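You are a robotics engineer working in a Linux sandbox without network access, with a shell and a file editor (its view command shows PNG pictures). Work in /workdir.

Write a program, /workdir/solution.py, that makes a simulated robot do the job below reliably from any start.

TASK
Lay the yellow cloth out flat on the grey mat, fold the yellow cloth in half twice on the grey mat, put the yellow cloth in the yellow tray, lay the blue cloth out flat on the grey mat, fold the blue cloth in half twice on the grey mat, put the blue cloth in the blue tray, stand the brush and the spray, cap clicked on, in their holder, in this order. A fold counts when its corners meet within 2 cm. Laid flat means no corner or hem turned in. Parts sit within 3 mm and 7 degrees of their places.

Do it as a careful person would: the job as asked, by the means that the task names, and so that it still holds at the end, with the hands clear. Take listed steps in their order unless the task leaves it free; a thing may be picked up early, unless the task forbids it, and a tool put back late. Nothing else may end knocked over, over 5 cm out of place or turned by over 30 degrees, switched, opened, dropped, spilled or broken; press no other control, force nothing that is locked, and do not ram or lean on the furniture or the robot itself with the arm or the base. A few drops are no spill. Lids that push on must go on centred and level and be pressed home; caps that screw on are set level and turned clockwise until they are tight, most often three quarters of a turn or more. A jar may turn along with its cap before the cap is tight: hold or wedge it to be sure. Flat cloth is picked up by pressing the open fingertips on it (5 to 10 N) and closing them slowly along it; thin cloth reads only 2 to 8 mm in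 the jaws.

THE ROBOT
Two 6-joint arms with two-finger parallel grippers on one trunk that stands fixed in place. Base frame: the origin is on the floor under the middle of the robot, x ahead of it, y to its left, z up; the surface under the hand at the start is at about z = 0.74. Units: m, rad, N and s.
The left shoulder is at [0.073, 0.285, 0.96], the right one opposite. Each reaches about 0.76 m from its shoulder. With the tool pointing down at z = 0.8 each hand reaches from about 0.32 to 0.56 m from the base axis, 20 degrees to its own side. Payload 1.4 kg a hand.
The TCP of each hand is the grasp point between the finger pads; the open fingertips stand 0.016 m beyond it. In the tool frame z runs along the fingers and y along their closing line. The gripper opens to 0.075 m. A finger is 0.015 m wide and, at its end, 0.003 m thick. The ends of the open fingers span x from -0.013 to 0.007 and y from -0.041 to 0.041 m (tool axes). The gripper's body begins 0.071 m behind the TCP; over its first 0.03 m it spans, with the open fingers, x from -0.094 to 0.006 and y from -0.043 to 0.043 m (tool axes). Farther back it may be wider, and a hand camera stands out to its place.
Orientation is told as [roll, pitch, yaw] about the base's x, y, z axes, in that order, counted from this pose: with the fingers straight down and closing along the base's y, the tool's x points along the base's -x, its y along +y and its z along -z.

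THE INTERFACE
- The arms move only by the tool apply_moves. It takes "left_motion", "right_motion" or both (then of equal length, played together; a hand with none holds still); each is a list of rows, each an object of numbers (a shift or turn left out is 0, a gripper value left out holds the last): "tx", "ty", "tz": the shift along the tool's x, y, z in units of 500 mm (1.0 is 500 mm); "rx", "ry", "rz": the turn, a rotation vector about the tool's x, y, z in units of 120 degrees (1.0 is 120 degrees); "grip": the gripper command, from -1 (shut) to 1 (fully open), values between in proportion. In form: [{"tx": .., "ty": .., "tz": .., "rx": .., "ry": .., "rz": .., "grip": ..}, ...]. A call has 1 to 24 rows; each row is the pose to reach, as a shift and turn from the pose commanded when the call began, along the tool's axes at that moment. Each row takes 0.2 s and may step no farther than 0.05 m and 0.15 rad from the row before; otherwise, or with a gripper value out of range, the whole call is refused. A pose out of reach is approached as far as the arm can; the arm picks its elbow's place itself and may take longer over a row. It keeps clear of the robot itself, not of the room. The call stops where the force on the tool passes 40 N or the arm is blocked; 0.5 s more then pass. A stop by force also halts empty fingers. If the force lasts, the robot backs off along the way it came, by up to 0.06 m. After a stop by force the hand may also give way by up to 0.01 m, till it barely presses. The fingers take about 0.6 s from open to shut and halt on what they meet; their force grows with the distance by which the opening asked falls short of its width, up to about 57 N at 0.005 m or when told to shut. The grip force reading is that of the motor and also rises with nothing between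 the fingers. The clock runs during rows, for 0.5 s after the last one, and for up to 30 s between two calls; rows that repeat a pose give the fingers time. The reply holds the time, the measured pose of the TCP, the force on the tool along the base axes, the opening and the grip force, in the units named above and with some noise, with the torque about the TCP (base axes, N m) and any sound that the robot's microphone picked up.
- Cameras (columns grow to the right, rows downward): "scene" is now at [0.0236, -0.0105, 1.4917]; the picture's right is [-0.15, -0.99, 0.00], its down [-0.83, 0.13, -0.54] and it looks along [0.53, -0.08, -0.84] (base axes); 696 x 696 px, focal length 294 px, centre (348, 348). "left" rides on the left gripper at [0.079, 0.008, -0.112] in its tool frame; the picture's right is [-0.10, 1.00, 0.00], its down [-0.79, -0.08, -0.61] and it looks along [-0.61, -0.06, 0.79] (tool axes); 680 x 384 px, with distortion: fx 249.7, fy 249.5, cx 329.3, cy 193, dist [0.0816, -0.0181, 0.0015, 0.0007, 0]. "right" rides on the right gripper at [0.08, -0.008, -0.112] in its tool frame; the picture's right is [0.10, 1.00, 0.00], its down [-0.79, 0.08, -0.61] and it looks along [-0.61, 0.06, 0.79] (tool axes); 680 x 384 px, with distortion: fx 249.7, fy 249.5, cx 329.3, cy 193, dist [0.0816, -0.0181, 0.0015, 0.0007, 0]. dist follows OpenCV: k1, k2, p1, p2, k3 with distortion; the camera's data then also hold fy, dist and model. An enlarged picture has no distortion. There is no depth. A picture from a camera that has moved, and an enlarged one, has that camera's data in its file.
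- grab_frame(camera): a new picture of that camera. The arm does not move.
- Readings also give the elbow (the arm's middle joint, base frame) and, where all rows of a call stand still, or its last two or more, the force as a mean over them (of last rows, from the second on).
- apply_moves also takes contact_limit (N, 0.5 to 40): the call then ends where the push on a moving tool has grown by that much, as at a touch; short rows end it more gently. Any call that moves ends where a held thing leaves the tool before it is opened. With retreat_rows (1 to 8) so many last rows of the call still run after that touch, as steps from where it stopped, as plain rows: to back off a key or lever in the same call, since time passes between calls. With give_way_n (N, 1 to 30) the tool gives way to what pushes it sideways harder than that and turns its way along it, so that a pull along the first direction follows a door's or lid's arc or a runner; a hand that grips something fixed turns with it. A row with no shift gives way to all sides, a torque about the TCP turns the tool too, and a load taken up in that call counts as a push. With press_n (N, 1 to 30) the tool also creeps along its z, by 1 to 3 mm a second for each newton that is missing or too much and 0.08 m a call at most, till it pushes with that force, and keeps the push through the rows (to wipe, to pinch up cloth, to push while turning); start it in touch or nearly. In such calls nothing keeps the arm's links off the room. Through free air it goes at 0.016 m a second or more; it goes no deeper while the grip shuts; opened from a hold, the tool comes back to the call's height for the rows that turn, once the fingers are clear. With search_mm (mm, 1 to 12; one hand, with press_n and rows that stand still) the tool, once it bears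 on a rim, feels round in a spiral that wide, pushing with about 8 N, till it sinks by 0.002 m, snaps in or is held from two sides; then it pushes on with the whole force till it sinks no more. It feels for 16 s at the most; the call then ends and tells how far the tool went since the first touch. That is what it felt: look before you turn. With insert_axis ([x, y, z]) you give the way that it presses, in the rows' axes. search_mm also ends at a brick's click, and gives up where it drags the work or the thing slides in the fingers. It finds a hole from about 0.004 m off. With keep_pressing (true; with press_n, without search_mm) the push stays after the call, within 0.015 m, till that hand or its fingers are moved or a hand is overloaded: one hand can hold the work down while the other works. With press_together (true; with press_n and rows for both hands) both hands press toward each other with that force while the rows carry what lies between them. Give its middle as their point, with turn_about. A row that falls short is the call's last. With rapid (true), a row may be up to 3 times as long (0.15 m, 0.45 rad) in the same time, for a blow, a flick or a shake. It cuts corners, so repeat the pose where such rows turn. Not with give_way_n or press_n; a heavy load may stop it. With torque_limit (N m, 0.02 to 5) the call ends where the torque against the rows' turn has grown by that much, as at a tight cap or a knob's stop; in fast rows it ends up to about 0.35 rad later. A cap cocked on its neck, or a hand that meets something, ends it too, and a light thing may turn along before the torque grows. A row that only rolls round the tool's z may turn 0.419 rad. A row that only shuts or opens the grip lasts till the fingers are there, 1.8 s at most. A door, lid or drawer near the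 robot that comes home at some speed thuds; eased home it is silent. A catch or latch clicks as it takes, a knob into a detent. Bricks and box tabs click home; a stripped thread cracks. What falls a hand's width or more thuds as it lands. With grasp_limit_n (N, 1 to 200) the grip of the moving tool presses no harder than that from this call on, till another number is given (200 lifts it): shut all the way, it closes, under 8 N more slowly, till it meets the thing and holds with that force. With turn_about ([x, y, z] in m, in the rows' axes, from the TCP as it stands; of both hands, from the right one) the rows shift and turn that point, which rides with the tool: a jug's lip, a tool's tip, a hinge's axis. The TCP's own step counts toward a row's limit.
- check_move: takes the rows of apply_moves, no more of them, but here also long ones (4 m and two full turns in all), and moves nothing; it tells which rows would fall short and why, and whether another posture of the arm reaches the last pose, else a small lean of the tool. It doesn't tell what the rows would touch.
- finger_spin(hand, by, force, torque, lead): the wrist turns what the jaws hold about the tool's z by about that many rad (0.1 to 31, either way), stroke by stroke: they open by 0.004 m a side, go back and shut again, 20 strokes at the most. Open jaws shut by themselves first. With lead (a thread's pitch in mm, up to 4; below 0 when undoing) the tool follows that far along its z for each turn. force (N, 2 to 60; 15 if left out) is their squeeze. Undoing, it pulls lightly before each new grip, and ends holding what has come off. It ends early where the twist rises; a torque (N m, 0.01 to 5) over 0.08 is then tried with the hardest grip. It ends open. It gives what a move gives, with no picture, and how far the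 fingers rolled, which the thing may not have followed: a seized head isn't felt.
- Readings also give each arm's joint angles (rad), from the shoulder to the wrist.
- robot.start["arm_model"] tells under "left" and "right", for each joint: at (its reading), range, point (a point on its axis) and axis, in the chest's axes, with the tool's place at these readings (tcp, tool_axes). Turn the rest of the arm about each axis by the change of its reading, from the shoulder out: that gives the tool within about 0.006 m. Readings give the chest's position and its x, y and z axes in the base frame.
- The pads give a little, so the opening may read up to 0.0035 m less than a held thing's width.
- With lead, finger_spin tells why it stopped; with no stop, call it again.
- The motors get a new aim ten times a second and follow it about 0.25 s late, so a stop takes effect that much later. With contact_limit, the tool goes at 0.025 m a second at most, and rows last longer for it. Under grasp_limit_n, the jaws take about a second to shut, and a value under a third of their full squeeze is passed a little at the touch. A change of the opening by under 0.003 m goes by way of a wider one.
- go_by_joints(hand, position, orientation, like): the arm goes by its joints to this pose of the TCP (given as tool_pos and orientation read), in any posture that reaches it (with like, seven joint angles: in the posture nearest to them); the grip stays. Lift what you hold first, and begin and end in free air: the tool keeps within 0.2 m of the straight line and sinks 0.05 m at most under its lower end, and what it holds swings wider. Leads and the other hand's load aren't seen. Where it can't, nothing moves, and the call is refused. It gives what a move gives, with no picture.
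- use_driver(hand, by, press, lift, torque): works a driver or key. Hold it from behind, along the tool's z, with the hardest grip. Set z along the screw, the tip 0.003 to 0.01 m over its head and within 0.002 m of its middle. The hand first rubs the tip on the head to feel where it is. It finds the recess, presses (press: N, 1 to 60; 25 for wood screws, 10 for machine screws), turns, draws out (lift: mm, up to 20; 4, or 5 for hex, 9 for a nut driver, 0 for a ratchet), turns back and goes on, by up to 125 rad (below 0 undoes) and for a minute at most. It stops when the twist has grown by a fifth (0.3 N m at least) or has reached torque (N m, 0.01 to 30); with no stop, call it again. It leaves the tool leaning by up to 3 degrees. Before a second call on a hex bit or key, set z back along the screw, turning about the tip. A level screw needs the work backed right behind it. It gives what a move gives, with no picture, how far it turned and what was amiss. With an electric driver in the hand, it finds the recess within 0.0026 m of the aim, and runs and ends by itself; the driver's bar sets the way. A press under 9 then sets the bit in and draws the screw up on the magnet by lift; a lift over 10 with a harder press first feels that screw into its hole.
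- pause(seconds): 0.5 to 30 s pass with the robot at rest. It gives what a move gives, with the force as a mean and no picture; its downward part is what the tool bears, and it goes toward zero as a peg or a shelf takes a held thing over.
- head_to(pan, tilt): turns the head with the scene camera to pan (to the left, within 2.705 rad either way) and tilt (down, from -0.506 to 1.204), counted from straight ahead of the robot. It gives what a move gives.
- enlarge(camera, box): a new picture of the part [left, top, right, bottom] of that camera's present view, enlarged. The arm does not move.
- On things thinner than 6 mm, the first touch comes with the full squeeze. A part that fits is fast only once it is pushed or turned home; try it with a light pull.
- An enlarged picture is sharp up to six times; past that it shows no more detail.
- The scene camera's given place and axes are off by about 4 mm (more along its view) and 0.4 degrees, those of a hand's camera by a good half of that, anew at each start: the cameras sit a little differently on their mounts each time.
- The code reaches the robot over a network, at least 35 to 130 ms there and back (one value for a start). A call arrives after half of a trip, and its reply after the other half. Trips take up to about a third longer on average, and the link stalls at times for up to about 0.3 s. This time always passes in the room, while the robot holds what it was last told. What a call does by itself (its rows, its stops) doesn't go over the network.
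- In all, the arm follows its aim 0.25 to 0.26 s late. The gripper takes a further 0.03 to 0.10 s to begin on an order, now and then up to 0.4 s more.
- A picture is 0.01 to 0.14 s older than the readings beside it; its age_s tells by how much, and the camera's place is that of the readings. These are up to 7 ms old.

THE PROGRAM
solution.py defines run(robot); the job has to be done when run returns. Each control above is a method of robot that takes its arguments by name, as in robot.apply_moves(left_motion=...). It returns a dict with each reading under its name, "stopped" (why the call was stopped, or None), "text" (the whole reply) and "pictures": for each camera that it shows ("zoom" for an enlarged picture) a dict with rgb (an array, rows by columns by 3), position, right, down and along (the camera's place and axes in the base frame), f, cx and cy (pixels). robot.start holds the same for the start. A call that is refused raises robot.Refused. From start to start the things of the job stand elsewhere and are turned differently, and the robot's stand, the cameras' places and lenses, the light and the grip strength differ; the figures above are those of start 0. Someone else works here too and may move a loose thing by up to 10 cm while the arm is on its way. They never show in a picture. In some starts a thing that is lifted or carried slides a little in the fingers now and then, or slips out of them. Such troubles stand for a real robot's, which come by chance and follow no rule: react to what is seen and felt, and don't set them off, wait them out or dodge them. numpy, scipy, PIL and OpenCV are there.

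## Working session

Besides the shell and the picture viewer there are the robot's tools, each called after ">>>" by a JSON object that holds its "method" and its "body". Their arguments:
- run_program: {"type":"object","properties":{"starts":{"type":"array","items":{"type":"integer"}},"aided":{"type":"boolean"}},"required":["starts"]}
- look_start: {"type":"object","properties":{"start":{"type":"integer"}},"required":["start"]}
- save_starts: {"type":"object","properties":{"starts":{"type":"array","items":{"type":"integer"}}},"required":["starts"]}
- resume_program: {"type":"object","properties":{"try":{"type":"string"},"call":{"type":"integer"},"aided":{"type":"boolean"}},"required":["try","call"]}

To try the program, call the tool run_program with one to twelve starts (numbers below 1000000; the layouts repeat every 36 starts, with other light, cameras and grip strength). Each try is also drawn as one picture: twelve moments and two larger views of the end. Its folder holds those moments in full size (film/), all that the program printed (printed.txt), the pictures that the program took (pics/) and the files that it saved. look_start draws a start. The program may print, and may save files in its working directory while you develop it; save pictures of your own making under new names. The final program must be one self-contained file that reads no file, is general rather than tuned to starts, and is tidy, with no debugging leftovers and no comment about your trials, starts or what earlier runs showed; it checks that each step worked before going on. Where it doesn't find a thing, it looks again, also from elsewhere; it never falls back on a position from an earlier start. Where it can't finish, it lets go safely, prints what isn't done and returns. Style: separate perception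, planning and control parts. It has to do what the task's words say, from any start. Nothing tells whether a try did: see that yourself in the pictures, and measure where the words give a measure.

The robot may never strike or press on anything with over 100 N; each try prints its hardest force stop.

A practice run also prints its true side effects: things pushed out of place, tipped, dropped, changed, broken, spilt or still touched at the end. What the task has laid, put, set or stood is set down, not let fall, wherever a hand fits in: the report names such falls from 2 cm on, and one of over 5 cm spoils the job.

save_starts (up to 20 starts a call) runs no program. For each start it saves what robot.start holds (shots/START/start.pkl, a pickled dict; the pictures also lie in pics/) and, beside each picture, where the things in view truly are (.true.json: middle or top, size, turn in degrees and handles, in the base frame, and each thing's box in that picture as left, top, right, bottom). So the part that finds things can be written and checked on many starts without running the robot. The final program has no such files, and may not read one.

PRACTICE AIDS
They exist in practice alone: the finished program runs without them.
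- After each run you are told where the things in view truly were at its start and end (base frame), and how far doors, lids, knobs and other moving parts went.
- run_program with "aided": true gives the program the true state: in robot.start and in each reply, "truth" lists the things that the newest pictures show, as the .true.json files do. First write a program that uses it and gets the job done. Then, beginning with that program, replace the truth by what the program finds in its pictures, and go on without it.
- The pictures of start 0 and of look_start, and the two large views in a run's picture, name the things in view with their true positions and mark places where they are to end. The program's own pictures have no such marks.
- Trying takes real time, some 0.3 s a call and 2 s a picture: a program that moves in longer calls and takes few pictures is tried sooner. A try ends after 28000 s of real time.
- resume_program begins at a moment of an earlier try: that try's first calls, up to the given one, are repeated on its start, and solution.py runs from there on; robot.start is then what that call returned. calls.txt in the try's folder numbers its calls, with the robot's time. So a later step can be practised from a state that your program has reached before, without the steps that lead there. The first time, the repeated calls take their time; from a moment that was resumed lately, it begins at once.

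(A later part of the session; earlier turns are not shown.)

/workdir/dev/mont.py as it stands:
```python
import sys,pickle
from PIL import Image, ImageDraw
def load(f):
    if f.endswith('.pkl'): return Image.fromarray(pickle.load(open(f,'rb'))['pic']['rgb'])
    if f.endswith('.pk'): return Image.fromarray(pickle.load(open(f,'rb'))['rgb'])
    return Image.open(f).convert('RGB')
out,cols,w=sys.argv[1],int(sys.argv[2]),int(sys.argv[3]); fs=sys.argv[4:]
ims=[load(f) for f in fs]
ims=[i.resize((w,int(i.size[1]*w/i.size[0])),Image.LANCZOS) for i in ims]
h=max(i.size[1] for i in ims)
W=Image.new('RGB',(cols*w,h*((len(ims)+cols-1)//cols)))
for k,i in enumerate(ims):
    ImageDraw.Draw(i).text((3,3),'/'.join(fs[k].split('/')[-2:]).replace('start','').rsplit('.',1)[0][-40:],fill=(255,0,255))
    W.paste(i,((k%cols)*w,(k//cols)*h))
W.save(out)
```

```bash
cd /workdir && for s in 14 32 6 0 12 2 15; do echo == $s; cat runs/016_start$s/log.txt | cut -c1-260; done
```

```text
== 14
left 7 sightings, last err [-0.03 -0.34  0.03] [-0.8 -0.7 -0.9] True
right 7 sightings, last err [ 0.13 -0.24  0.03] [-0.9  0.5 -0.3] True
Square(middle=array([ 0.4781, -0.0395]), yaw=0.0) [#36 t=39.7 real=70]
var 0
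carry {'left': ([0.328, 0.122], -17, np.float64(0.1))}
 landed l [0.327 0.123] z=-0.1 tilt=0.1 w=40.0 g=0 F=[-2.  2.  7.] t=45.2 #41 miss [[-1.5, 1.3]]
   ! 42 apply_moves stopped in row 6 (left hand): the held thing left the tool; the commanded pose is now the measured one []
 closed stopped in row 6 (left hand): the held thing left the tool; the commanded pose is now the measured one l [0.326 0.122] z=1.2 tilt=-0.2 w=4.8 g=0 F=[-1.  0.  0.] t=48.2 #42
 closed again l [0.326 0.122] z=1.2 tilt=-0.2 w=1.3 g=53 F=[-1.  0.  0.] t=49.1 #43
 carried l [ 0.462 -0.113] z=9.6 tilt=-0.3 w=1.3 g=53 F=[ 4. -4.  2.] t=52.9 #44
 pressed l [ 0.46  -0.114] z=5.6 tilt=-0.3 w=1.3 g=53 F=[1. 0. 7.] t=54.8 #46
 spread l [ 0.47  -0.146] z=2.6 tilt=1.4 w=40.3 g=0 F=[-5.  8.  8.] t=61.8 #47 [[0.467, -0.149]]
dragged area 532 [([0.549, 0.057], 0.92), ([0.403, 0.152], 0.94), ([0.263, -0.053], 0.92), ([0.477, -0.187], 0.82)] [#50 t=66.3 real=145]
[np.float64(-4.18), np.float64(-3.75), np.float64(-3.87)]
carry {'left': ([0.409, 0.122], 16, np.float64(0.1)), 'right': ([0.293, -0.049], 96, np.float64(0.1))}
 landed l [0.408 0.123] z=-0.1 tilt=0.2 w=40.3 g=0 F=[-2.  1.  8.] | r [ 0.291 -0.05 ] z=0.3 tilt=0.3 w=39.9 g=0 F=[-0. -2.  9.] t=72.9 #54 miss [[-1.3, 0.9], [-2.2, -1.2]]
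 closed None l [0.405 0.124] z=-0.2 tilt=0.6 w=0.0 g=41 F=[1. 0. 8.] | r [ 0.292 -0.05 ] z=0.2 tilt=0.3 w=1.6 g=53 F=[-0. -1.  9.] t=75.7 #55
 carried l [0.393 0.087] z=-0.3 tilt=-0.1 w=0.0 g=41 F=[ 4. -2.  0.] | r [ 0.399 -0.109] z=1.9 tilt=-0.5 w=1.6 g=53 F=[ 1. -1.  1.] t=82.8 #57
 pressed l [0.387 0.089] z=-0.4 tilt=1.1 w=0.0 g=41 F=[-2.  1.  2.] | r [ 0.387 -0.105] z=1.3 tilt=0.7 w=1.6 g=53 F=[2. 0. 2.] t=84.8 #59
 spread l [0.361 0.1  ] z=0.2 tilt=-1.0 w=39.3 g=0 F=[ 6. -1.  1.] | r [ 0.356 -0.112] z=0.3 tilt=-0.8 w=39.9 g=0 F=[6. 2. 2.] t=86.9 #60 [[0.356, 0.097], [0.356, -0.116]]
laid area 272 [([0.543, 0.021], 0.07), ([0.58, -0.172], 0.52)] [#63 t=90.9 real=224]
four 0.28411500004482315
[np.float64(1.55), np.float64(0.08), np.float64(0.37)]
carry {'left': ([0.378, -0.097], -88, np.float64(0.2)), 'right': ([0.558, -0.15], 37, np.float64(0.3))}
 landed l [ 0.377 -0.096] z=1.9 tilt=-0.1 w=39.9 g=0 F=[-6.  7.  8.] | r [ 0.557 -0.149] z=1.4 tilt=0.0 w=39.5 g=0 F=[-4. -1.  9.] t=98.9 #68 miss [[-0.7, 0.2], [-1.1, 0.2]]
 closed None l [ 0.386 -0.098] z=1.2 tilt=1.5 w=2.9 g=53 F=[-1.  2.  6.] | r [ 0.554 -0.146] z=1.4 tilt=1.2 w=2.0 g=53 F=[-6. -1.  8.] t=106.7 #69
 carried l [0.399 0.078] z=2.7 tilt=1.7 w=2.8 g=53 F=[ 4. -3. -0.] | r [ 0.399 -0.098] z=4.6 tilt=1.6 w=2.0 g=53 F=[ 6.  3. -2.] t=114.7 #71
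 pressed l [0.387 0.082] z=1.6 tilt=0.2 w=2.8 g=53 F=[ 4. -5.  3.] | r [ 0.392 -0.102] z=3.2 tilt=0.8 w=2.0 g=53 F=[5. 4. 4.] t=116.6 #73
 spread l [0.354 0.098] z=0.3 tilt=0.7 w=39.7 g=0 F=[ 3. -1.  6.] | r [ 0.367 -0.114] z=0.8 tilt=3.1 w=39.4 g=0 F=[7. 2. 5.] t=118.8 #74 [[0.355, 0.097], [0.355, -0.116]]
laid area 380 [([0.521, 0.13], 0.12), ([0.324, 0.097], 0.08), ([0.338, -0.082], 0.16), ([0.488, -0.123], 0.9)] [#77 t=122.7 real=387]
four 0.16747213797936464
[np.float64(1.42), np.float64(0.58), np.float64(-1.18), np.float64(-1.75)]
carry {'left': ([0.499, 0.106], -47, np.float64(0.1)), 'right': ([0.47, -0.099], 39, np.float64(0.2))}
 landed l [0.499 0.106] z=0.3 tilt=0.1 w=39.8 g=0 F=[ 4. -2.  6.] | r [ 0.468 -0.102] z=0.7 tilt=0.0 w=39.8 g=0 F=[-1. -1.  8.] t=130.5 #82 miss [[-0.1, -0.1], [-1.8, -2.7]]
 closed None l [0.497 0.101] z=0.4 tilt=-0.8 w=2.1 g=53 F=[-7.  3.  5.] | r [ 0.471 -0.098] z=0.4 tilt=0.4 w=2.0 g=53 F=[-4. -1.  9.] t=132.7 #83
 carried l [0.524 0.083] z=3.5 tilt=-0.7 w=2.1 g=53 F=[ 9. -3. -1.] | r [ 0.527 -0.104] z=4.3 tilt=0.3 w=2.0 g=53 F=[ 8.  3. -0.] t=139.4 #85
 pressed l [0.522 0.087] z=1.3 tilt=0.0 w=2.1 g=53 F=[ 4. -2.  5.] | r [ 0.526 -0.104] z=2.6 tilt=-0.4 w=2.0 g=53 F=[1. 2. 8.] t=141.5 #87
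 spread l [0.554 0.099] z=1.0 tilt=-0.2 w=39.6 g=0 F=[-11.   2.   4.] | r [ 0.537 -0.115] z=1.3 tilt=3.3 w=39.8 g=0 F=[-11.  -1.   7.] t=143.7 #88 [[0.56, 0.097], [0.56, -0.116]]
laid area 585 [([0.575, 0.116], 0.52), ([0.334, 0.093], 0.32), ([0.312, -0.12], 0.68)] [#91 t=147.6 real=476]
four 0.06647587990021293
carry {'left': ([0.547, -0.003], 3, np.float64(0.5)), 'right': ([0.337, -0.012], 3, np.float64(0.3))}
 landed l [0.537 0.015] z=3.0 tilt=4.3 w=39.5 g=0 F=[ 4. 10. 15.] | r [ 0.343 -0.035] z=1.9 tilt=-3.0 w=38.7 g=0 F=[  7. -21.  10.] t=155.1 #96 miss [[-9.6, 18.5], [6.0, -22.6]]
 closed None l [0.54  0.004] z=1.2 tilt=1.9 w=0.2 g=38 F=[-7. 16. 14.] | r [ 0.34  -0.024] z=1.1 tilt=-1.8 w=0.0 g=41 F=[  6. -18.   8.] t=157.4 #97
 carried l [0.561 0.039] z=9.2 tilt=-15.7 w=0.2 g=37 F=[-12.   4.   2.] | r [0.351 0.038] z=2.3 tilt=0.2 w=0.0 g=41 F=[-6. -8.  2.] t=163.6 #99
 opened l [0.561 0.038] z=10.0 tilt=-15.8 w=17.7 g=0 F=[-1. -0.  0.] | r [0.351 0.038] z=3.2 tilt=0.3 w=17.8 g=0 F=[-0.  0.  0.] t=165.4 #100
fold1 area 583 [([0.569, 0.128], 0.29), ([0.334, 0.086], 0.47), ([0.318, -0.128], 0.71)] [#104 t=170.2 real=528]
carry {'left': ([0.442, 0.111], -89, np.float64(0.1)), 'right': ([0.444, -0.113], 91, np.float64(0.1))}
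 landed l [0.44  0.112] z=0.2 tilt=-1.2 w=40.1 g=0 F=[-3.  1.  9.] | r [ 0.443 -0.114] z=0.7 tilt=0.4 w=40.0 g=0 F=[-0.  1.  7.] t=176.8 #109 miss [[-2.5, 1.4], [-1.9, -1.1]]
 closed None l [0.442 0.112] z=0.2 tilt=-0.9 w=2.4 g=7 F=[ 1. -1.  7.] | r [ 0.443 -0.114] z=0.6 tilt=0.2 w=1.5 g=53 F=[0. 0. 7.] t=184.0 #110
 carried l [0.458 0.111] z=6.5 tilt=0.3 w=2.4 g=7 F=[-4.  1.  1.] | r [ 0.463 -0.116] z=6.1 tilt=-0.6 w=1.5 g=53 F=[-9. -4.  3.] t=190.3 #112
 opened l [0.458 0.11 ] z=6.9 tilt=0.3 w=18.5 g=0 F=[-0. -0.  0.] | r [ 0.463 -0.116] z=6.6 tilt=-0.7 w=17.9 g=0 F=[ 1. -0.  1.] t=196.8 #113
fold2 area 330 [([0.475, 0.125], 0.89), ([0.351, 0.124], 0.21), ([0.354, -0.133], 0.82), ([0.484, -0.13], 0.93)] [#117 t=201.2 real=636]
carry {'left': ([0.455, 0.104], -45, np.float64(0.1))}
 landed l [0.453 0.104] z=0.2 tilt=-0.2 w=40.2 g=0 F=[-0.  1.  8.] t=206.7 #121 miss [[-1.6, 0.5]]
 closed None l [0.452 0.103] z=0.7 tilt=-0.5 w=1.5 g=53 F=[-4.  1.  7.] t=209.1 #122
 carried l [0.629 0.25 ] z=9.4 tilt=-0.2 w=0.0 g=41 F=[-1. -0. -1.] t=212.7 #123
 pressed l [0.629 0.251] z=7.2 tilt=-0.0 w=0.0 g=40 F=[ 2. -1.  5.] t=213.8 #124
 spread l [0.656 0.283] z=7.3 tilt=-0.2 w=39.9 g=0 F=[ 9. -1.  3.] t=216.0 #125 [[0.655, 0.282]]
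[#128 t=220.0 real=705]
== 32
left 7 sightings, last err [-0.1  -0.53  0.04] [-2.2 -0.3 -2.1] True
right 7 sightings, last err [ 0.05 -0.3   0.05] [-1.2  0.3 -1.3] True
Square(middle=array([0.4292, 0.0071]), yaw=0.0) [#36 t=42.3 real=70]
var 1
carry {'left': ([0.302, 0.142], 13, np.float64(0.1))}
 landed l [0.301 0.144] z=0.8 tilt=0.5 w=40.1 g=0 F=[-0.  1.  8.] t=48.1 #41 miss [[-1.7, 1.9]]
 closed None l [0.301 0.143] z=0.5 tilt=0.5 w=1.9 g=60 F=[-0.  1.  9.] t=50.4 #42
 carried l [ 0.41  -0.066] z=8.6 tilt=-0.2 w=1.9 g=60 F=[-4.  6.  1.] t=54.2 #43
 pressed l [ 0.412 -0.065] z=4.0 tilt=-0.3 w=1.9 g=60 F=[-0. -0.  9.] t=55.4 #44
 spread l [ 0.412 -0.069] z=3.6 tilt=9.2 w=39.5 g=0 F=[-7. 11. 11.] t=57.6 #45 [[0.426, -0.102]]
dragged area 475 [([0.471, 0.153], 0.27), ([0.349, 0.23], 0.93)] [#48 t=61.9 real=118]
[np.float64(-1.56), np.float64(1.26), np.float64(0.31)]
carry {'left': ([0.357, 0.202], 21, np.float64(0.1)), 'right': ([0.257, 0.037], 101, np.float64(0.1))}
 landed l [0.357 0.202] z=0.8 tilt=0.3 w=40.1 g=0 F=[1. 0. 8.] | r [0.256 0.037] z=1.8 tilt=0.0 w=39.9 g=0 F=[1. 3. 6.] t=69.9 #53 miss [[-0.7, 0.0], [-1.2, -0.3]]
 closed None l [0.354 0.201] z=0.6 tilt=0.4 w=2.0 g=60 F=[-2.  0.  8.] | r [0.255 0.036] z=1.7 tilt=0.4 w=1.6 g=60 F=[-2. -0.  6.] t=73.3 #54
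 carried l [0.347 0.095] z=3.7 tilt=-1.2 w=2.0 g=60 F=[ 1.  0. -0.] | r [ 0.35  -0.093] z=7.3 tilt=-1.5 w=1.6 g=60 F=[3. 2. 0.] t=80.6 #56
 pressed l [0.34  0.097] z=0.7 tilt=0.3 w=2.0 g=60 F=[-4.  1.  3.] | r [ 0.341 -0.096] z=1.7 tilt=-0.1 w=1.6 g=60 F=[-0.  1.  7.] t=82.9 #58
 spread l [0.31  0.107] z=0.9 tilt=-1.3 w=40.1 g=0 F=[ 4. -2.  5.] | r [ 0.313 -0.103] z=2.2 tilt=-2.4 w=39.5 g=0 F=[4. 3. 7.] t=85.1 #59 [[0.307, 0.111], [0.307, -0.111]]
laid area 632 [([0.534, 0.114], 0.91), ([0.284, 0.115], 0.91), ([0.54, -0.132], 0.18)] [#62 t=89.2 real=201]
four 0.022928654521783935
carry {'left': ([0.3, -0.002], -2, np.float64(0.2)), 'right': ([0.523, -0.009], -2, np.float64(0.4))}
 landed l [0.3   0.017] z=1.9 tilt=3.4 w=38.7 g=0 F=[ 1. 20. 12.] | r [ 0.52  -0.025] z=3.4 tilt=-3.9 w=39.5 g=0 F=[  7. -13.  11.] t=96.5 #67 miss [[0.1, 19.1], [-2.6, -16.8]]
 closed None l [0.297 0.006] z=0.8 tilt=2.4 w=0.0 g=46 F=[ 3. 14. 12.] | r [ 0.518 -0.018] z=1.8 tilt=-1.7 w=0.2 g=45 F=[ -0. -15.  10.] t=99.7 #68
   ! 69 apply_moves left hand out of reach, approached as far as the arm can row 14 (row 14: the arm would meet the other arm; short by 0.008 m and 0.017 rad) []
 carried l [ 0.29  -0.099] z=131.4 tilt=-0.5 w=0.0 g=45 F=[-4.  9. -2.] | r [ 0.517 -0.108] z=130.4 tilt=11.0 w=0.2 g=45 F=[-7. -2. -2.] t=103.2 #69
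 opened l [ 0.29 -0.1 ] z=131.5 tilt=-0.7 w=18.1 g=0 F=[-2.  5. -1.] | r [ 0.517 -0.107] z=130.5 tilt=10.9 w=17.9 g=0 F=[ 0. -0. -0.] t=105.0 #70
fold1 area 627 [([0.54, 0.102], 0.9), ([0.293, 0.123], 0.9), ([0.53, -0.142], 0.14)] [#74 t=109.6 real=246]
carry {'left': ([0.421, 0.098], -95, np.float64(0.1)), 'right': ([0.402, -0.125], 85, np.float64(0.1))}
 landed l [0.419 0.099] z=0.7 tilt=-0.2 w=39.8 g=0 F=[-1.  2.  9.] | r [ 0.401 -0.125] z=0.7 tilt=-0.2 w=40.0 g=0 F=[2. 0. 9.] t=115.6 #78 miss [[-1.5, 0.8], [-1.2, -0.3]]
 closed None l [0.419 0.1  ] z=0.7 tilt=-0.4 w=1.5 g=60 F=[-2.  1.  7.] | r [ 0.399 -0.127] z=0.6 tilt=0.2 w=1.8 g=60 F=[-2. -0.  8.] t=119.4 #79
 carried l [0.412 0.113] z=7.2 tilt=0.4 w=1.5 g=60 F=[-8.  3.  1.] | r [ 0.41  -0.113] z=6.9 tilt=-0.1 w=1.8 g=60 F=[-7. -4.  1.] t=126.1 #81
 opened l [0.414 0.112] z=7.5 tilt=0.8 w=17.5 g=0 F=[-2.  0.  2.] | r [ 0.41  -0.113] z=7.5 tilt=-0.1 w=17.8 g=0 F=[ 1.  0. -1.] t=128.0 #82
fold2 area 327 [([0.431, 0.119], 0.59), ([0.301, 0.134], 0.92), ([0.307, -0.122], 0.18), ([0.43, -0.125], 0.91)] [#86 t=132.5 real=323]
carry {'left': ([0.405, 0.104], -45, np.float64(0.1))}
 landed l [0.403 0.104] z=1.1 tilt=-0.2 w=39.5 g=0 F=[2. 0. 7.] t=138.3 #90 miss [[-2.5, 0.1]]
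 closed None l [0.398 0.101] z=0.9 tilt=-1.1 w=2.0 g=60 F=[ 3. -2.  8.] t=141.7 #91
 carried l [0.582 0.301] z=16.2 tilt=1.0 w=2.0 g=60 F=[ 3.  0. -1.] t=145.8 #92
 pressed l [0.578 0.3  ] z=8.2 tilt=-0.3 w=2.0 g=60 F=[-6.  0.  7.] t=147.8 #94
 spread l [0.588 0.326] z=-14.8 tilt=-4.4 w=39.5 g=0 F=[13.  1. -0.] t=150.2 #95 [[0.605, 0.329]]
[#98 t=154.2 real=426]
== 6
left 7 sightings, last err [-0.19 -0.38  0.05] [-1.8 -0.1 -1.9] True
right 7 sightings, last err [ 0.08 -0.19 -0.05] [-0.2  0.1 -1.1] True
Square(middle=array([0.481 , 0.0097]), yaw=0.0) [#36 t=41.0 real=69]
var 1
carry {'left': ([0.317, 0.159], -20, np.float64(0.1))}
 landed l [0.314 0.16 ] z=-0.1 tilt=-0.1 w=40.0 g=0 F=[0. 0. 7.] t=46.6 #41 miss [[-2.4, 0.8]]
 closed None l [0.313 0.159] z=-0.1 tilt=-0.4 w=0.1 g=44 F=[-2.  1.  9.] t=49.8 #42
 carried l [ 0.451 -0.054] z=2.4 tilt=3.1 w=0.1 g=44 F=[0. 2. 4.] t=53.7 #43
 pressed l [ 0.461 -0.069] z=0.6 tilt=-1.9 w=0.1 g=43 F=[-3.  4.  7.] t=55.8 #45
 spread l [ 0.462 -0.087] z=1.9 tilt=3.1 w=39.7 g=0 F=[-8. 10.  9.] t=58.0 #46 [[0.472, -0.1]]
dragged area 262 [([0.3, 0.135], 0.42), ([0.487, 0.135], 0.84)] [#49 t=62.4 real=101]
Traceback (most recent call last):
  File "solution.py", line 1182, in run
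    try: go(robot)
         ~~^^^^^^^
  File "solution.py", line 1202, in go
    q=four(cl)[1]; plans=[]
      ~~~~~~~~^^^
TypeError: 'NoneType' object is not subscriptable

== 0
left 7 sightings, last err [-0.14 -0.55  0.02] [-2.3 -0.5 -2.6] True
right 7 sightings, last err [-0.02 -0.27 -0.01] [-0.5  0.8 -0.6] True
Square(middle=array([0.4346, 0.0113]), yaw=0.0) [#36 t=41.3 real=70]
var 0
carry {'left': ([0.285, 0.178], -12, np.float64(0.1))}
 landed l [0.287 0.177] z=0.1 tilt=0.0 w=40.0 g=0 F=[-0.  0.  7.] t=47.8 #42 miss [[1.9, -0.7]]
 closed None l [0.286 0.177] z=0.4 tilt=-0.3 w=1.7 g=54 F=[ 0. -1.  6.] t=52.4 #43
 carried l [ 0.414 -0.062] z=8.3 tilt=-0.2 w=1.6 g=53 F=[ 4. -4. -0.] t=56.5 #44
 pressed l [ 0.415 -0.063] z=3.2 tilt=-0.6 w=1.6 g=53 F=[-3.  5.  8.] t=57.7 #45
 spread l [ 0.434 -0.094] z=2.2 tilt=1.1 w=39.6 g=0 F=[-4.  8.  7.] t=59.9 #46 [[0.431, -0.098]]
dragged area 599 [([0.528, 0.114], 0.93), ([0.326, 0.21], 0.94), ([0.222, -0.011], 0.57), ([0.442, -0.127], 0.85)] [#49 t=64.3 real=123]
[np.float64(-3.21), np.float64(-2.77), np.float64(-4.03)]
carry {'left': ([0.502, 0.102], -67, np.float64(0.2)), 'right': ([0.43, -0.099], 27, np.float64(0.1))}
 landed l [0.5   0.102] z=-0.0 tilt=-0.4 w=39.6 g=0 F=[ 4. -4.  9.] | r [ 0.428 -0.101] z=1.1 tilt=-0.1 w=39.8 g=0 F=[3. 0. 9.] t=70.9 #53 miss [[-1.9, 0.6], [-2.1, -1.7]]
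 closed None l [0.5 0.1] z=0.0 tilt=-0.5 w=2.2 g=9 F=[-2.  0.  9.] | r [ 0.428 -0.098] z=0.8 tilt=0.2 w=2.4 g=10 F=[ 1.  2. 10.] t=78.8 #54
 carried l [0.482 0.096] z=8.7 tilt=-0.3 w=1.8 g=8 F=[-7.  4.  1.] | r [ 0.48  -0.091] z=4.1 tilt=0.9 w=1.8 g=6 F=[3. 2. 1.] t=86.0 #56
 pressed l [0.481 0.097] z=-0.0 tilt=0.1 w=1.8 g=8 F=[-6.  3.  8.] | r [ 0.48  -0.097] z=2.9 tilt=-0.1 w=1.8 g=6 F=[-2. -0.  6.] t=88.0 #58
 spread l [0.513 0.105] z=0.3 tilt=-0.5 w=39.8 g=0 F=[-9.  2.  7.] | r [ 0.513 -0.109] z=2.1 tilt=1.1 w=39.7 g=1 F=[-7. -1.  7.] t=90.2 #59 [[0.517, 0.108], [0.517, -0.108]]
laid area 580 [([0.533, 0.109], 0.42), ([0.283, 0.135], 0.95), ([0.28, -0.113], 0.33), ([0.497, -0.113], 0.07)] [#62 t=94.2 real=219]
four 0.05106471033420744
[np.float64(-2.34), np.float64(-2.65), np.float64(0.48), np.float64(-0.22)]
carry {'left': ([0.305, 0.115], 50, np.float64(0.1)), 'right': ([0.3, -0.093], -43, np.float64(0.1))}
 landed l [0.303 0.117] z=-0.2 tilt=0.4 w=40.0 g=0 F=[-2.  2.  8.] | r [ 0.3   -0.093] z=0.9 tilt=-0.2 w=39.8 g=0 F=[ 0. -2. 10.] t=101.4 #66 miss [[-1.9, 1.6], [-0.0, -0.3]]
 closed None l [0.304 0.112] z=-0.3 tilt=-0.3 w=1.5 g=57 F=[1. 1. 7.] | r [ 0.3  -0.09] z=1.1 tilt=0.3 w=1.9 g=57 F=[-0. -1.  7.] t=114.6 #67
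 carried l [0.351 0.096] z=2.0 tilt=-0.3 w=1.5 g=57 F=[ 3. -1. -2.] | r [ 0.353 -0.095] z=3.1 tilt=0.5 w=2.0 g=57 F=[3. 1. 2.] t=122.0 #69
 pressed l [0.346 0.1  ] z=1.4 tilt=0.5 w=1.5 g=57 F=[ 3. -3.  1.] | r [ 0.346 -0.098] z=2.1 tilt=-0.2 w=2.0 g=57 F=[2. 1. 5.] t=124.0 #71
 spread l [0.312 0.105] z=1.0 tilt=-1.2 w=40.2 g=0 F=[ 4. -2.  3.] | r [ 0.315 -0.104] z=2.1 tilt=2.0 w=39.8 g=0 F=[ 4. -0.  6.] t=126.4 #72 [[0.312, 0.109], [0.312, -0.109]]
laid area 616 [([0.512, 0.138], 0.37), ([0.273, 0.123], 0.32), ([0.303, -0.125], 0.1), ([0.535, -0.102], 0.54)] [#75 t=130.0 real=346]
four 0.029713809457797478
[np.float64(-0.44), np.float64(-0.11), np.float64(-0.02), np.float64(-1.43)]
carry {'left': ([0.492, 0.118], -43, np.float64(0.1)), 'right': ([0.509, -0.084], 60, np.float64(0.3))}
 landed l [0.49  0.119] z=0.0 tilt=-0.1 w=40.3 g=0 F=[-3.  2.  8.] | r [ 0.508 -0.085] z=1.3 tilt=0.0 w=40.2 g=0 F=[-8. -4. 11.] t=137.3 #79 miss [[-1.5, 0.5], [-0.9, -1.3]]
 closed None l [0.49  0.117] z=-0.3 tilt=-0.4 w=1.6 g=57 F=[ 2. -2.  8.] | r [ 0.509 -0.083] z=1.4 tilt=-0.2 w=1.6 g=55 F=[-3. -1. 10.] t=149.9 #80
 carried l [0.481 0.096] z=8.6 tilt=-0.4 w=1.6 g=57 F=[-0.  1.  1.] | r [ 0.48  -0.091] z=3.3 tilt=0.7 w=1.4 g=56 F=[ 6.  2. -1.] t=157.2 #82
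 pressed l [0.48  0.095] z=1.1 tilt=-0.3 w=1.6 g=57 F=[-2.  2.  8.] | r [ 0.479 -0.097] z=2.0 tilt=0.0 w=1.4 g=55 F=[1. 1. 6.] t=159.2 #84
 spread l [0.515 0.097] z=0.8 tilt=-0.9 w=39.1 g=0 F=[-9.  1.  6.] | r [ 0.515 -0.102] z=2.3 tilt=0.7 w=40.2 g=0 F=[-8.  0.  5.] t=161.4 #85 [[0.517, 0.108], [0.517, -0.108]]
laid area 628 [([0.533, 0.107], 0.48), ([0.288, 0.116], 0.73), ([0.299, -0.133], 0.07), ([0.537, -0.145], 0.73)] [#88 t=165.2 real=483]
four 0.02461491504017011
carry {'left': ([0.308, -0.009], -3, np.float64(0.3)), 'right': ([0.521, -0.019], -3, np.float64(0.4))}
   ! 91 apply_moves left hand out of reach, approached as far as the arm can row 1 (row 1: the arm would meet the robot's body; short by 0.02 m and 0.07 rad) []
   ! 92 apply_moves left hand out of reach, approached as far as the arm can row 1 (row 1: the arm would meet the robot's body; short by 0.012 m and 0.052 rad) []
 landed l [0.316 0.019] z=6.1 tilt=4.1 w=38.9 g=0 F=[-1. 11.  3.] | r [ 0.517 -0.032] z=4.3 tilt=-2.7 w=40.4 g=0 F=[-11. -16.   3.] t=171.3 #92 miss [[7.8, 28.4], [-4.0, -13.6]]
 closed None l [0.311 0.016] z=4.1 tilt=3.8 w=0.0 g=43 F=[-1.  8.  2.] | r [ 0.523 -0.016] z=4.8 tilt=0.3 w=0.0 g=44 F=[-1. -6.  2.] t=173.9 #93
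   ! 94 apply_moves left hand out of reach, approached as far as the arm can row 1 (row 1: the arm would meet the robot's body; short by 0.018 m and 0.052 rad) []
 carried l [0.311 0.016] z=4.1 tilt=3.8 w=0.0 g=44 F=[-1.  8.  2.] | r [ 0.522 -0.016] z=5.8 tilt=0.3 w=0.0 g=44 F=[ 2. -5. -2.] t=174.7 #94
 opened l [0.312 0.021] z=4.0 tilt=5.0 w=17.5 g=0 F=[1. 6. 2.] | r [ 0.524 -0.022] z=5.3 tilt=-0.6 w=17.9 g=0 F=[ 1. -7. -3.] t=175.7 #95
fold1 area 627 [([0.532, 0.113], 0.49), ([0.288, 0.116], 0.75), ([0.307, -0.134], 0.08), ([0.545, -0.135], 0.78)] [#99 t=180.7 real=519]
carry {'left': ([0.414, 0.105], -90, np.float64(0.1)), 'right': ([0.414, -0.121], 90, np.float64(0.1))}
   ! 100 apply_moves left hand out of reach, approached as far as the arm can row 8 (row 8: the arm would meet the other arm; short by 0.01 m and 0.035 rad) []
Traceback (most recent call last):
  File "solution.py", line 1182, in run
    try: go(robot)
         ~~^^^^^^^
  File "solution.py", line 1212, in go
    carry(m,c,plan_fold(arms,[mids[0],mids[3]],0.25,T+[-0.035,0],on,0.014),floor=0.002,onward=on,speed=0.11); cl=look(m,c,mat,'yellow',tray,'fold2')
    ~~~~~^^^^^^^^^^^^^^^^^^^^^^^^^^^^^^^^^^^^^^^^^^^^^^^^^^^^^^^^^^^^^^^^^^^^^^^^^^^^^^^^^^^^^^^^^^^^^^^^^^^
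  File "solution.py", line 1168, in carry
    pinch(m, P, floor=floor)
    ~~~~~^^^^^^^^^^^^^^^^^^^
  File "solution.py", line 1141, in pinch
    if m.travel({h: [p.pose(0.05)] for h, p in P.items()}, openings=O): raise Failed('approach')
                                                                        ^^^^^^^^^^^^^^^^^^^^^^^^
<run_path>.Failed: approach

== 12
left 7 sightings, last err [-0.3  -0.44 -0.02] [-1.5  0.4 -1.8] True
right 7 sightings, last err [ 0.1  -0.1  -0.27] [-0.4  0.  -0.1] True
Square(middle=array([0.4358, 0.061 ]), yaw=0.0) [#36 t=42.6 real=69]
var 2
carry {'left': ([0.3, 0.214], -9, np.float64(0.1))}
 landed l [0.297 0.215] z=1.0 tilt=0.2 w=39.7 g=0 F=[2. 0. 7.] t=48.3 #41 miss [[-2.2, 0.6]]
 closed None l [0.296 0.213] z=0.8 tilt=-0.4 w=0.1 g=35 F=[1. 0. 8.] t=51.7 #42
 carried l [ 0.415 -0.01 ] z=7.9 tilt=-0.2 w=0.1 g=35 F=[-7.  7.  1.] t=55.4 #43
 pressed l [ 0.417 -0.012] z=0.5 tilt=-0.1 w=0.1 g=35 F=[-5.  5.  6.] t=56.7 #44
 spread l [ 0.409 -0.003] z=5.0 tilt=11.9 w=39.2 g=0 F=[-10.  13.  10.] t=58.9 #45 [[0.436, -0.046]]
dragged area 255 [([0.294, 0.183], 0.39), ([0.443, 0.199], 0.9)] [#48 t=63.0 real=100]
Traceback (most recent call last):
  File "solution.py", line 1182, in run
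    try: go(robot)
         ~~^^^^^^^
  File "solution.py", line 1202, in go
    q=four(cl)[1]; plans=[]
      ~~~~~~~~^^^
TypeError: 'NoneType' object is not subscriptable

== 2
left 7 sightings, last err [-0.06 -0.19  0.03] [-0.4 -0.3 -0.3] True
right 6 sightings, last err [ 0.15 -0.33 -0.08] [-1.4 -0.3 -0.9] True
Square(middle=array([0.5373, 0.1071]), yaw=0.0) [#34 t=39.0 real=66]
var 0
carry {'left': ([0.414, 0.294], 11, np.float64(0.1))}
 landed l [0.411 0.295] z=0.5 tilt=0.1 w=40.0 g=0 F=[ 4. -2.  8.] t=44.6 #39 miss [[-2.9, 0.4]]
 closed None l [0.41  0.296] z=0.4 tilt=0.5 w=0.0 g=39 F=[0. 0. 8.] t=48.2 #40
 carried l [0.517 0.042] z=2.2 tilt=1.9 w=0.0 g=38 F=[ 5. -4.  1.] t=52.2 #41
 pressed l [0.519 0.03 ] z=0.9 tilt=-1.4 w=0.0 g=38 F=[-4.  5.  5.] t=54.2 #43
 spread l [0.517 0.032] z=3.8 tilt=8.3 w=39.6 g=0 F=[-10.  11.   9.] t=56.6 #44 [[0.535, -0.001]]
dragged area 182 [([0.412, 0.268], 0.27), ([0.564, 0.289], 0.8)] [#47 t=60.6 real=107]
Traceback (most recent call last):
  File "solution.py", line 1182, in run
    try: go(robot)
         ~~^^^^^^^
  File "solution.py", line 1202, in go
    q=four(cl)[1]; plans=[]
      ~~~~~~~~^^^
TypeError: 'NoneType' object is not subscriptable

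== 15
left 7 sightings, last err [-0.46 -0.5  -0.03] [-1.6  0.2 -2.8] True
right 5 sightings, last err [ 0.22 -0.47 -0.14] [-1.6 -0.5 -1.8] True
Square(middle=array([0.4828, 0.1579]), yaw=0.0) [#32 t=36.6 real=58]
551
```

```bash
cd /workdir && ls runs/016_start{14,32,0,6}/*.jpg && python3 dev/mont.py /tmp/m.png 5 380 runs/016_start14/d*.jpg runs/016_start32/d*.jpg runs/016_start0/d*.jpg runs/016_start6/d*.jpg runs/016_start12/d*.jpg
```

```text
runs/016_start0/d002_dragged.jpg
runs/016_start0/d004_laid.jpg
runs/016_start0/d006_laid.jpg
runs/016_start0/d008_laid.jpg
runs/016_start0/d010_fold1.jpg
runs/016_start14/d002_dragged.jpg
runs/016_start14/d004_laid.jpg
runs/016_start14/d006_laid.jpg
runs/016_start14/d008_laid.jpg
runs/016_start14/d010_fold1.jpg
runs/016_start14/d012_fold2.jpg
runs/016_start14/d013_tray.jpg
runs/016_start32/d002_dragged.jpg
runs/016_start32/d004_laid.jpg
runs/016_start32/d006_fold1.jpg
runs/016_start32/d008_fold2.jpg
runs/016_start32/d009_tray.jpg
runs/016_start6/d002_dragged.jpg
```

View /tmp/m.png

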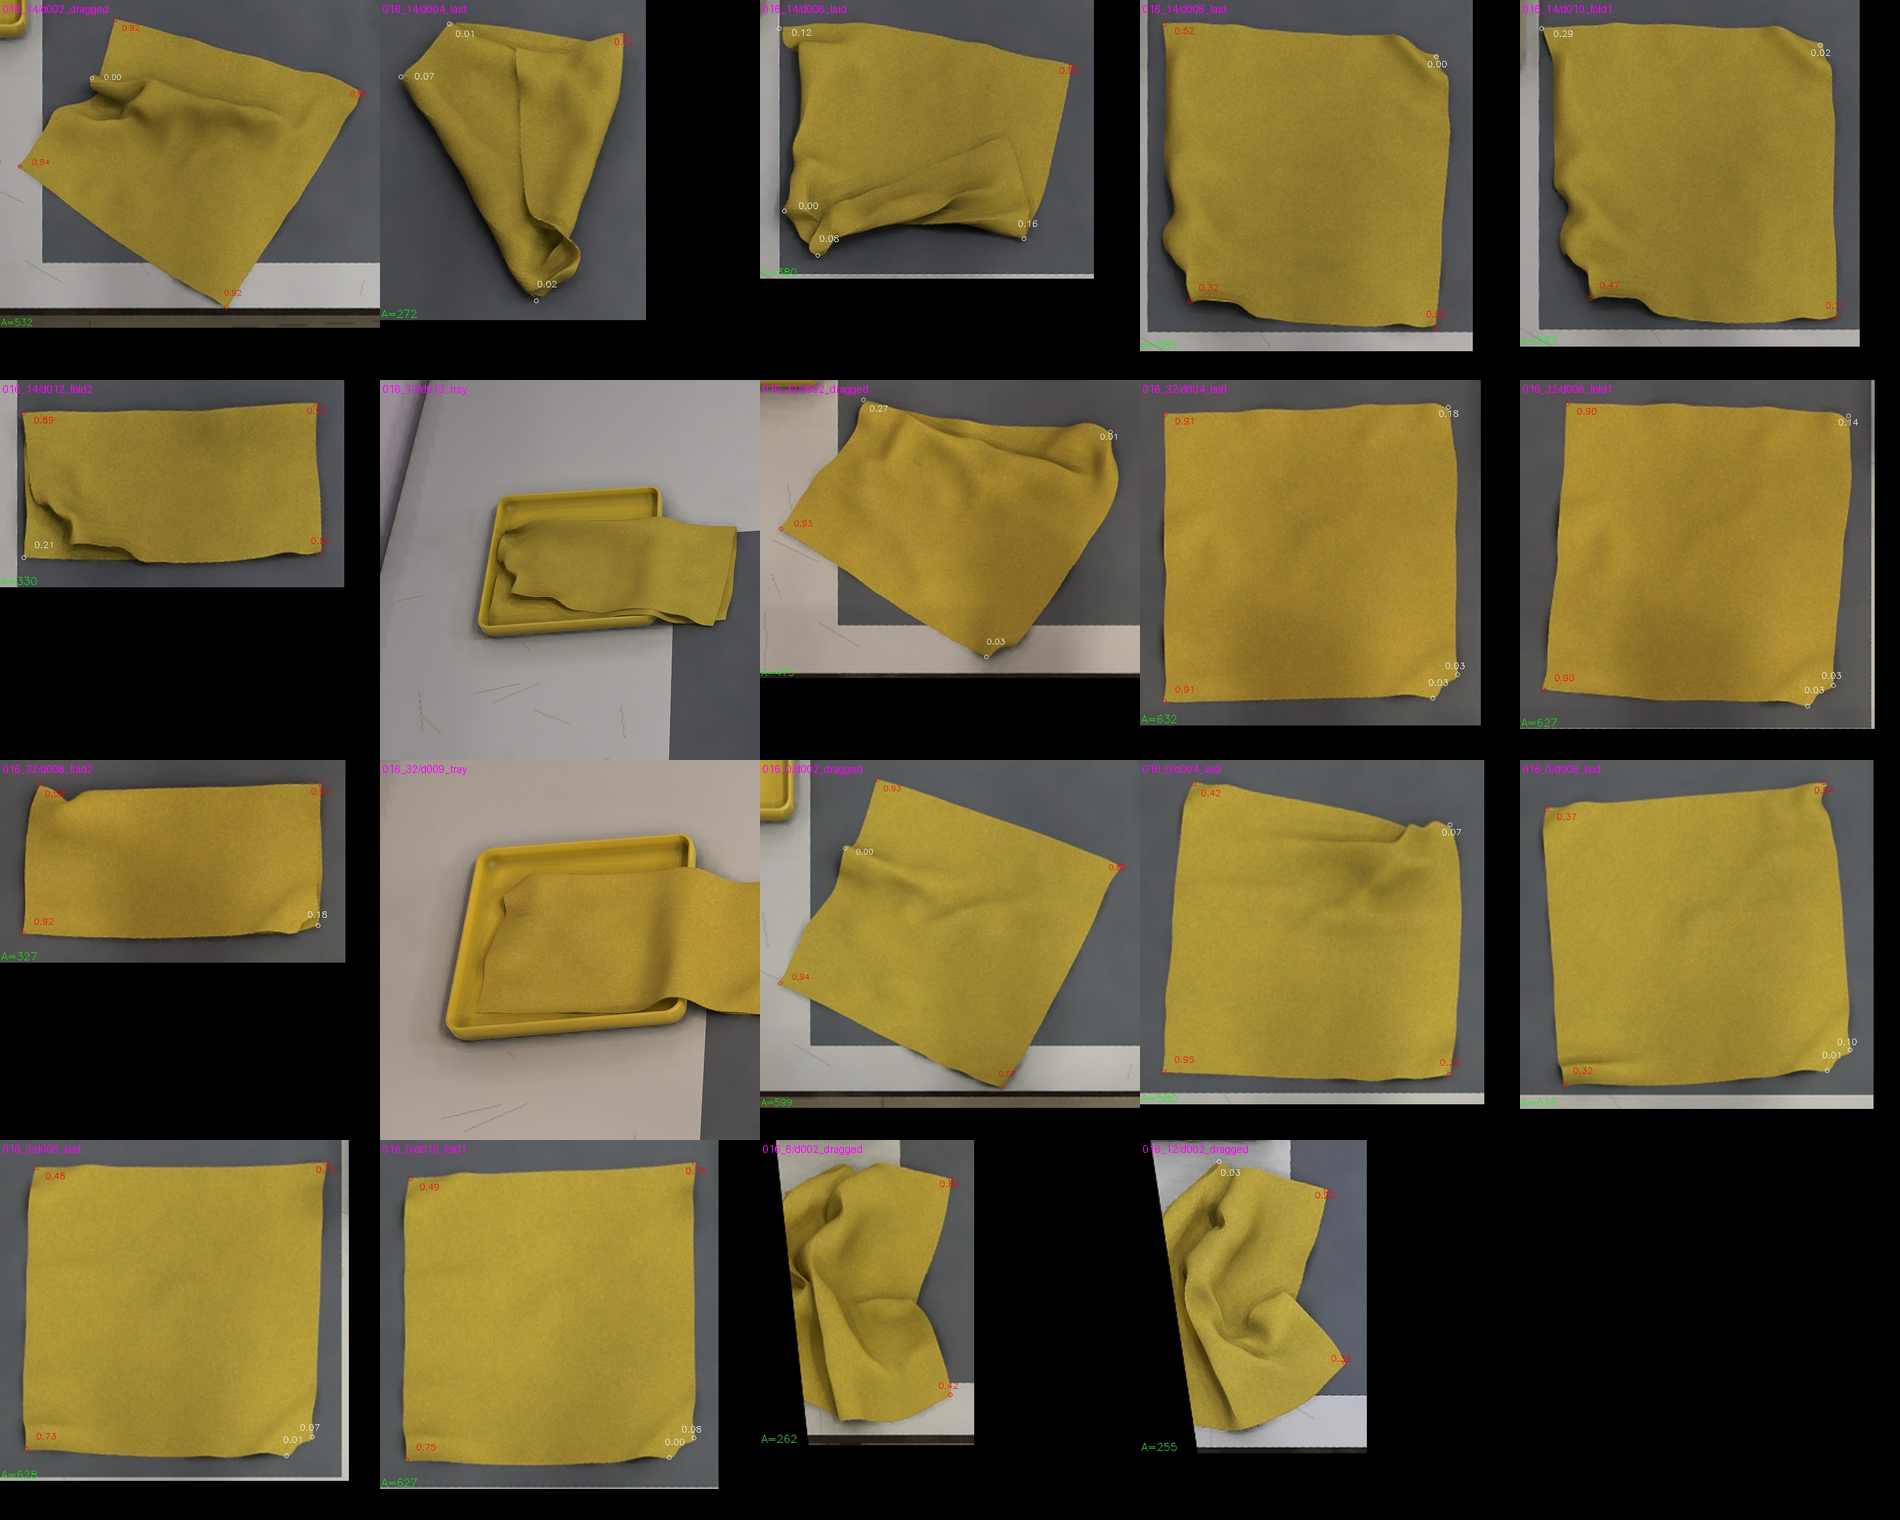

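```bash
cd /workdir && ls runs/016_start32/film runs/016_start14/film; sed -n '40,44p;67,70p' runs/016_start32/texts.txt | cut -c1-700; grep -n "dt=[5-9]\.\|dt=1[0-9]" runs/016_start0/texts.txt | cut -c1-600
```

```text
runs/016_start14/film:
00_0s.png
01_15s.png
02_28s.png
03_48s.png
04_62s.png
05_81s.png
06_95s.png
07_123s.png
08_138s.png
09_166s.png
10_189s.png
11_220s.png

runs/016_start32/film:
00_0s.png
01_9s.png
02_23s.png
03_42s.png
04_54s.png
05_67s.png
06_79s.png
07_93s.png
08_105s.png
09_126s.png
10_146s.png
11_154s.png
#40 apply_moves rows=1 dt=0.8 time_s: 46.9 | left_tool_pos: [0.306, 0.1523, 0.765] | left_force: [0.9, 0.4, 1.2] | left_gripper_width: 0.0401 | left_gripper_force: 0.1 | left_joint angles: [0.48, 0.506, 0.0, 2.124, 0.511, 1.635, 0.695] | right_tool_pos: [0.3334, -0.339, 1.1397] | right_force: [-0.3, 0.6, -2.6] | right_gripper_width: 0.0751 | right_gripper_force: 0.0 | right_joint angles: [-0.19, -0.353, 0.0, 1.595, 1.136, 1.449, -0.164] | left joints allow a turn about the tool's z of: [2.967, -1.396]
#41 apply_moves rows=3 dt=1.2 time_s: 48.1 | left_tool_pos: [0.304, 0.1539, 0.7567] | left_force: [-0.1, 1.2, 8.5] | left_gripper_width: 0.0401 | left_gripper_force: 0.0 | left_joint angles: [0.482, 0.529, 0.0, 2.135, 0.485, 1.642, 0.698] | right_tool_pos: [0.3334, -0.339, 1.1398] | right_force: [0.2, 1.4, -3.0] | right_gripper_width: 0.0751 | right_gripper_force: 0.1 | right_joint angles: [-0.19, -0.353, 0.0, 1.595, 1.136, 1.449, -0.164] | left joints allow a turn about the tool's z of: [2.967, -1.396]
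#42 apply_moves rows=7 dt=2.3 time_s: 50.4 | left_tool_pos: [0.3041, 0.1529, 0.7564] | left_force: [-0.2, 1.1, 8.8] | left_gripper_width: 0.0019 | left_gripper_force: 59.8 | left_joint angles: [0.485, 0.529, 0.0, 2.135, 0.483, 1.644, 0.703] | right_tool_pos: [0.3334, -0.339, 1.1399] | right_force: [-0.4, 1.1, -2.2] | right_gripper_width: 0.0751 | right_gripper_force: 0.2 | right_joint angles: [-0.19, -0.353, 0.0, 1.595, 1.136, 1.449, -0.164] | left joints allow a turn about the tool's z of: [2.967, -1.396]
#43 apply_moves rows=16 dt=3.8 time_s: 54.2 | left_tool_pos: [0.4131, -0.0535, 0.7599] | left_force: [-3.8, 6.3, 0.7] | left_gripper_width: 0.0019 | left_gripper_force: 60.3 | left_joint angles: [0.892, 1.035, 0.0, 1.178, 0.778, 2.124, 1.154] | right_tool_pos: [0.333, -0.3391, 1.14] | right_force: [0.3, 0.5, -0.6] | right_gripper_width: 0.0751 | right_gripper_force: 0.1 | right_joint angles: [-0.19, -0.353, 0.0, 1.595, 1.136, 1.449, -0.164] | left joints allow a turn about the tool's z of: [3.316, -0.873]
#44 apply_moves rows=3 dt=1.2 time_s: 55.4 | left_tool_pos: [0.4145, -0.0526, 0.7552] | left_force: [-0.3, -0.5, 8.6] | left_gripper_width: 0.0019 | left_gripper_force: 60.2 | left_joint angles: [0.895, 1.042, 0.0, 1.185, 0.764, 2.143, 1.169] | right_tool_pos: [0.333, -0.3391, 1.1401] | right_force: [0.1, 1.1, -2.0] | right_gripper_width: 0.0751 | right_gripper_force: 0.1 | right_joint angles: [-0.19, -0.353, 0.0, 1.595, 1.136, 1.449, -0.164] | left joints allow a turn about the tool's z of: [3.316, -0.873]
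#67 apply_moves rows=3 dt=1.2 time_s: 96.5 | left_tool_pos: [0.3065, 0.0312, 0.7575] | left_force: [0.6, 20.4, 11.6] | left_gripper_width: 0.0387 | left_gripper_force: 0.1 | left_joint angles: [0.824, 0.724, 0.0, 1.754, 0.654, 1.749, 0.817] | right_tool_pos: [0.5187, -0.0165, 0.7624] | right_force: [6.8, -12.6, 10.8] | right_gripper_width: 0.0395 | right_gripper_force: 0.1 | right_joint angles: [0.592, 1.122, 0.0, 0.977, 0.724, 1.826, 0.525] | left joints allow a turn about the tool's z of: [0.524, -1.222] | right joints allow a turn about the tool's z of: [1.047, -0.524]
#68 apply_moves rows=7 dt=3.2 time_s: 99.7 | left_tool_pos: [0.3038, 0.0211, 0.7562] | left_force: [2.7, 14.1, 11.8] | left_gripper_width: 0.0 | left_gripper_force: 45.9 | left_joint angles: [0.841, 0.735, 0.0, 1.74, 0.642, 1.735, 0.796] | right_tool_pos: [0.5166, -0.0093, 0.761] | right_force: [-0.2, -14.9, 10.5] | right_gripper_width: 0.0002 | right_gripper_force: 45.3 | right_joint angles: [0.597, 1.119, 0.0, 0.99, 0.703, 1.806, 0.56] | left joints allow a turn about the tool's z of: [0.698, -1.222] | right joints allow a turn about the tool's z of: [1.047, -0.698]
#69 apply_moves rows=24 dt=3.5 time_s: 103.2 | left_tool_pos: [0.2991, -0.0819, 0.885] | left_force: [-4.1, 8.9, -1.6] | left_gripper_width: 0.0 | left_gripper_force: 45.1 | left_joint angles: [1.018, 0.761, 0.0, 1.133, 1.161, 1.806, 0.981] | left hand out of reach, approached as far as the arm can: row 14 (row 14: the arm would meet the other arm; short by 0.008 m and 0.017 rad) | right_tool_pos: [0.5189, -0.1062, 0.8878] | right_force: [-7.2, -2.3, -1.7] | right_gripper_width: 0.0002 | right_gripper_force: 44.9 | right_joint angles: [0.326, 0.902, 0.0, 0.892, 1.101, 1.438, 0.332] | left joints allow a turn about the tool's z of: [0.0, -1.047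] | right joints allow a turn about the tool's z 
#70 apply_moves rows=1 dt=1.8 time_s: 105.0 | left_tool_pos: [0.2995, -0.0825, 0.885] | left_force: [-2.1, 5.2, -1.0] | left_mean force: [-2.32, 4.97, -0.8] | left_gripper_width: 0.0181 | left_gripper_force: 0.0 | left_joint angles: [1.018, 0.763, 0.0, 1.127, 1.161, 1.806, 0.988] | right_tool_pos: [0.5188, -0.1055, 0.8879] | right_force: [0.2, -0.2, -0.2] | right_mean force: [0.2, 0.17, 0.11] | right_gripper_width: 0.0179 | right_gripper_force: 0.0 | right_joint angles: [0.328, 0.902, 0.0, 0.89, 1.101, 1.44, 0.332] | left joints allow a turn about the tool's z of: [0.0, -1.047] | right joints allow a turn about the tool's z of: [1.745, 0.0]
54:#54 apply_moves rows=7 dt=7.9 time_s: 78.8 | left_tool_pos: [0.4976, 0.0971, 0.7578] | left_force: [-2.0, 0.0, 9.2] | left_gripper_width: 0.0022 | left_gripper_force: 9.0 | left_joint angles: [0.443, 1.004, 0.0, 1.211, 0.759, 1.426, -0.726] | right_tool_pos: [0.4246, -0.1027, 0.7571] | right_force: [1.0, 2.1, 10.0] | right_gripper_width: 0.0024 | right_gripper_force: 9.8 | right_joint angles: [0.482, 0.895, 0.0, 1.436, 0.754, 1.552, 0.051] | left joints allow a turn about the tool's z of: [1.222, -2.793] | right joints allow a turn about the tool's z of: [2.094, -2.094]
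55:#55 apply_moves rows=24 dt=5.4 time_s: 84.2 | left_tool_pos: [0.3751, 0.0952, 0.848] | left_force: [-5.4, 2.4, 0.2] | left_gripper_width: 0.0018 | left_gripper_force: 7.9 | left_joint angles: [0.522, 0.508, 0.0, 1.709, 0.775, 1.353, -0.368] | right_tool_pos: [0.3745, -0.1051, 0.8453] | right_force: [-4.6, -1.4, 0.6] | right_gripper_width: 0.0018 | right_gripper_force: 6.1 | right_joint angles: [0.494, 0.548, 0.0, 1.662, 0.846, 1.34, -0.358] | left joints allow a turn about the tool's z of: [1.745, -2.443] | right joints allow a turn about the tool's z of: [2.443, -1.745]
67:#67 apply_moves rows=7 dt=13.2 time_s: 114.6 | left_tool_pos: [0.3016, 0.1041, 0.7576] | left_force: [1.0, 0.7, 7.4] | left_gripper_width: 0.0015 | left_gripper_force: 57.1 | left_joint angles: [0.585, 0.482, 0.0, 2.199, 0.421, 1.651, 1.457] | right_tool_pos: [0.2986, -0.0933, 0.7576] | right_force: [-0.2, -1.3, 7.3] | right_gripper_width: 0.0019 | right_gripper_force: 56.7 | right_joint angles: [0.614, 0.534, 0.0, 2.114, 0.504, 1.642, 1.408] | left joints allow a turn about the tool's z of: [3.665, -0.524] | right joints allow a turn about the tool's z of: [0.524, -3.665]
68:#68 apply_moves rows=24 dt=5.4 time_s: 120.0 | left_tool_pos: [0.4705, 0.093, 0.8649] | left_force: [-4.9, 2.4, 0.0] | left_gripper_width: 0.0015 | left_gripper_force: 57.3 | left_joint angles: [0.339, 0.777, 0.0, 1.223, 1.068, 1.468, 1.251] | right_tool_pos: [0.4741, -0.101, 0.869] | right_force: [3.1, 0.9, 2.1] | right_gripper_width: 0.002 | right_gripper_force: 56.9 | right_joint angles: [0.312, 0.822, 0.0, 1.134, 1.161, 1.449, 1.26] | left joints allow a turn about the tool's z of: [3.491, -0.698] | right joints allow a turn about the tool's z of: [0.698, -3.491]
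80:#80 apply_moves rows=7 dt=12.6 time_s: 149.9 | left_tool_pos: [0.487, 0.1124, 0.7566] | left_force: [2.1, -1.5, 7.7] | left_gripper_width: 0.0016 | left_gripper_force: 57.1 | left_joint angles: [0.429, 1.04, 0.0, 1.147, 0.848, 1.529, -0.328] | right_tool_pos: [0.5044, -0.0916, 0.7564] | right_force: [-3.2, -1.4, 9.6] | right_gripper_width: 0.0016 | right_gripper_force: 54.8 | right_joint angles: [0.421, 1.011, 0.0, 1.208, 0.707, 1.375, -0.579] | left joints allow a turn about the tool's z of: [1.745, -2.443] | right joints allow a turn about the tool's z of: [2.618, -1.396]
81:#81 apply_moves rows=24 dt=5.5 time_s: 155.4 | left_tool_pos: [0.3751, 0.0938, 0.8464] | left_force: [-6.8, 2.5, 0.3] | left_gripper_width: 0.0016 | left_gripper_force: 57.3 | left_joint angles: [0.525, 0.51, 0.0, 1.712, 0.766, 1.358, -0.358] | right_tool_pos: [0.375, -0.1053, 0.8451] | right_force: [-6.7, -2.2, -0.9] | right_gripper_width: 0.0014 | right_gripper_force: 55.4 | right_joint angles: [0.494, 0.55, 0.0, 1.662, 0.846, 1.344, -0.367] | left joints allow a turn about the tool's z of: [1.745, -2.443] | right joints allow a turn about the tool's z of: [2.443, -1.745]
```

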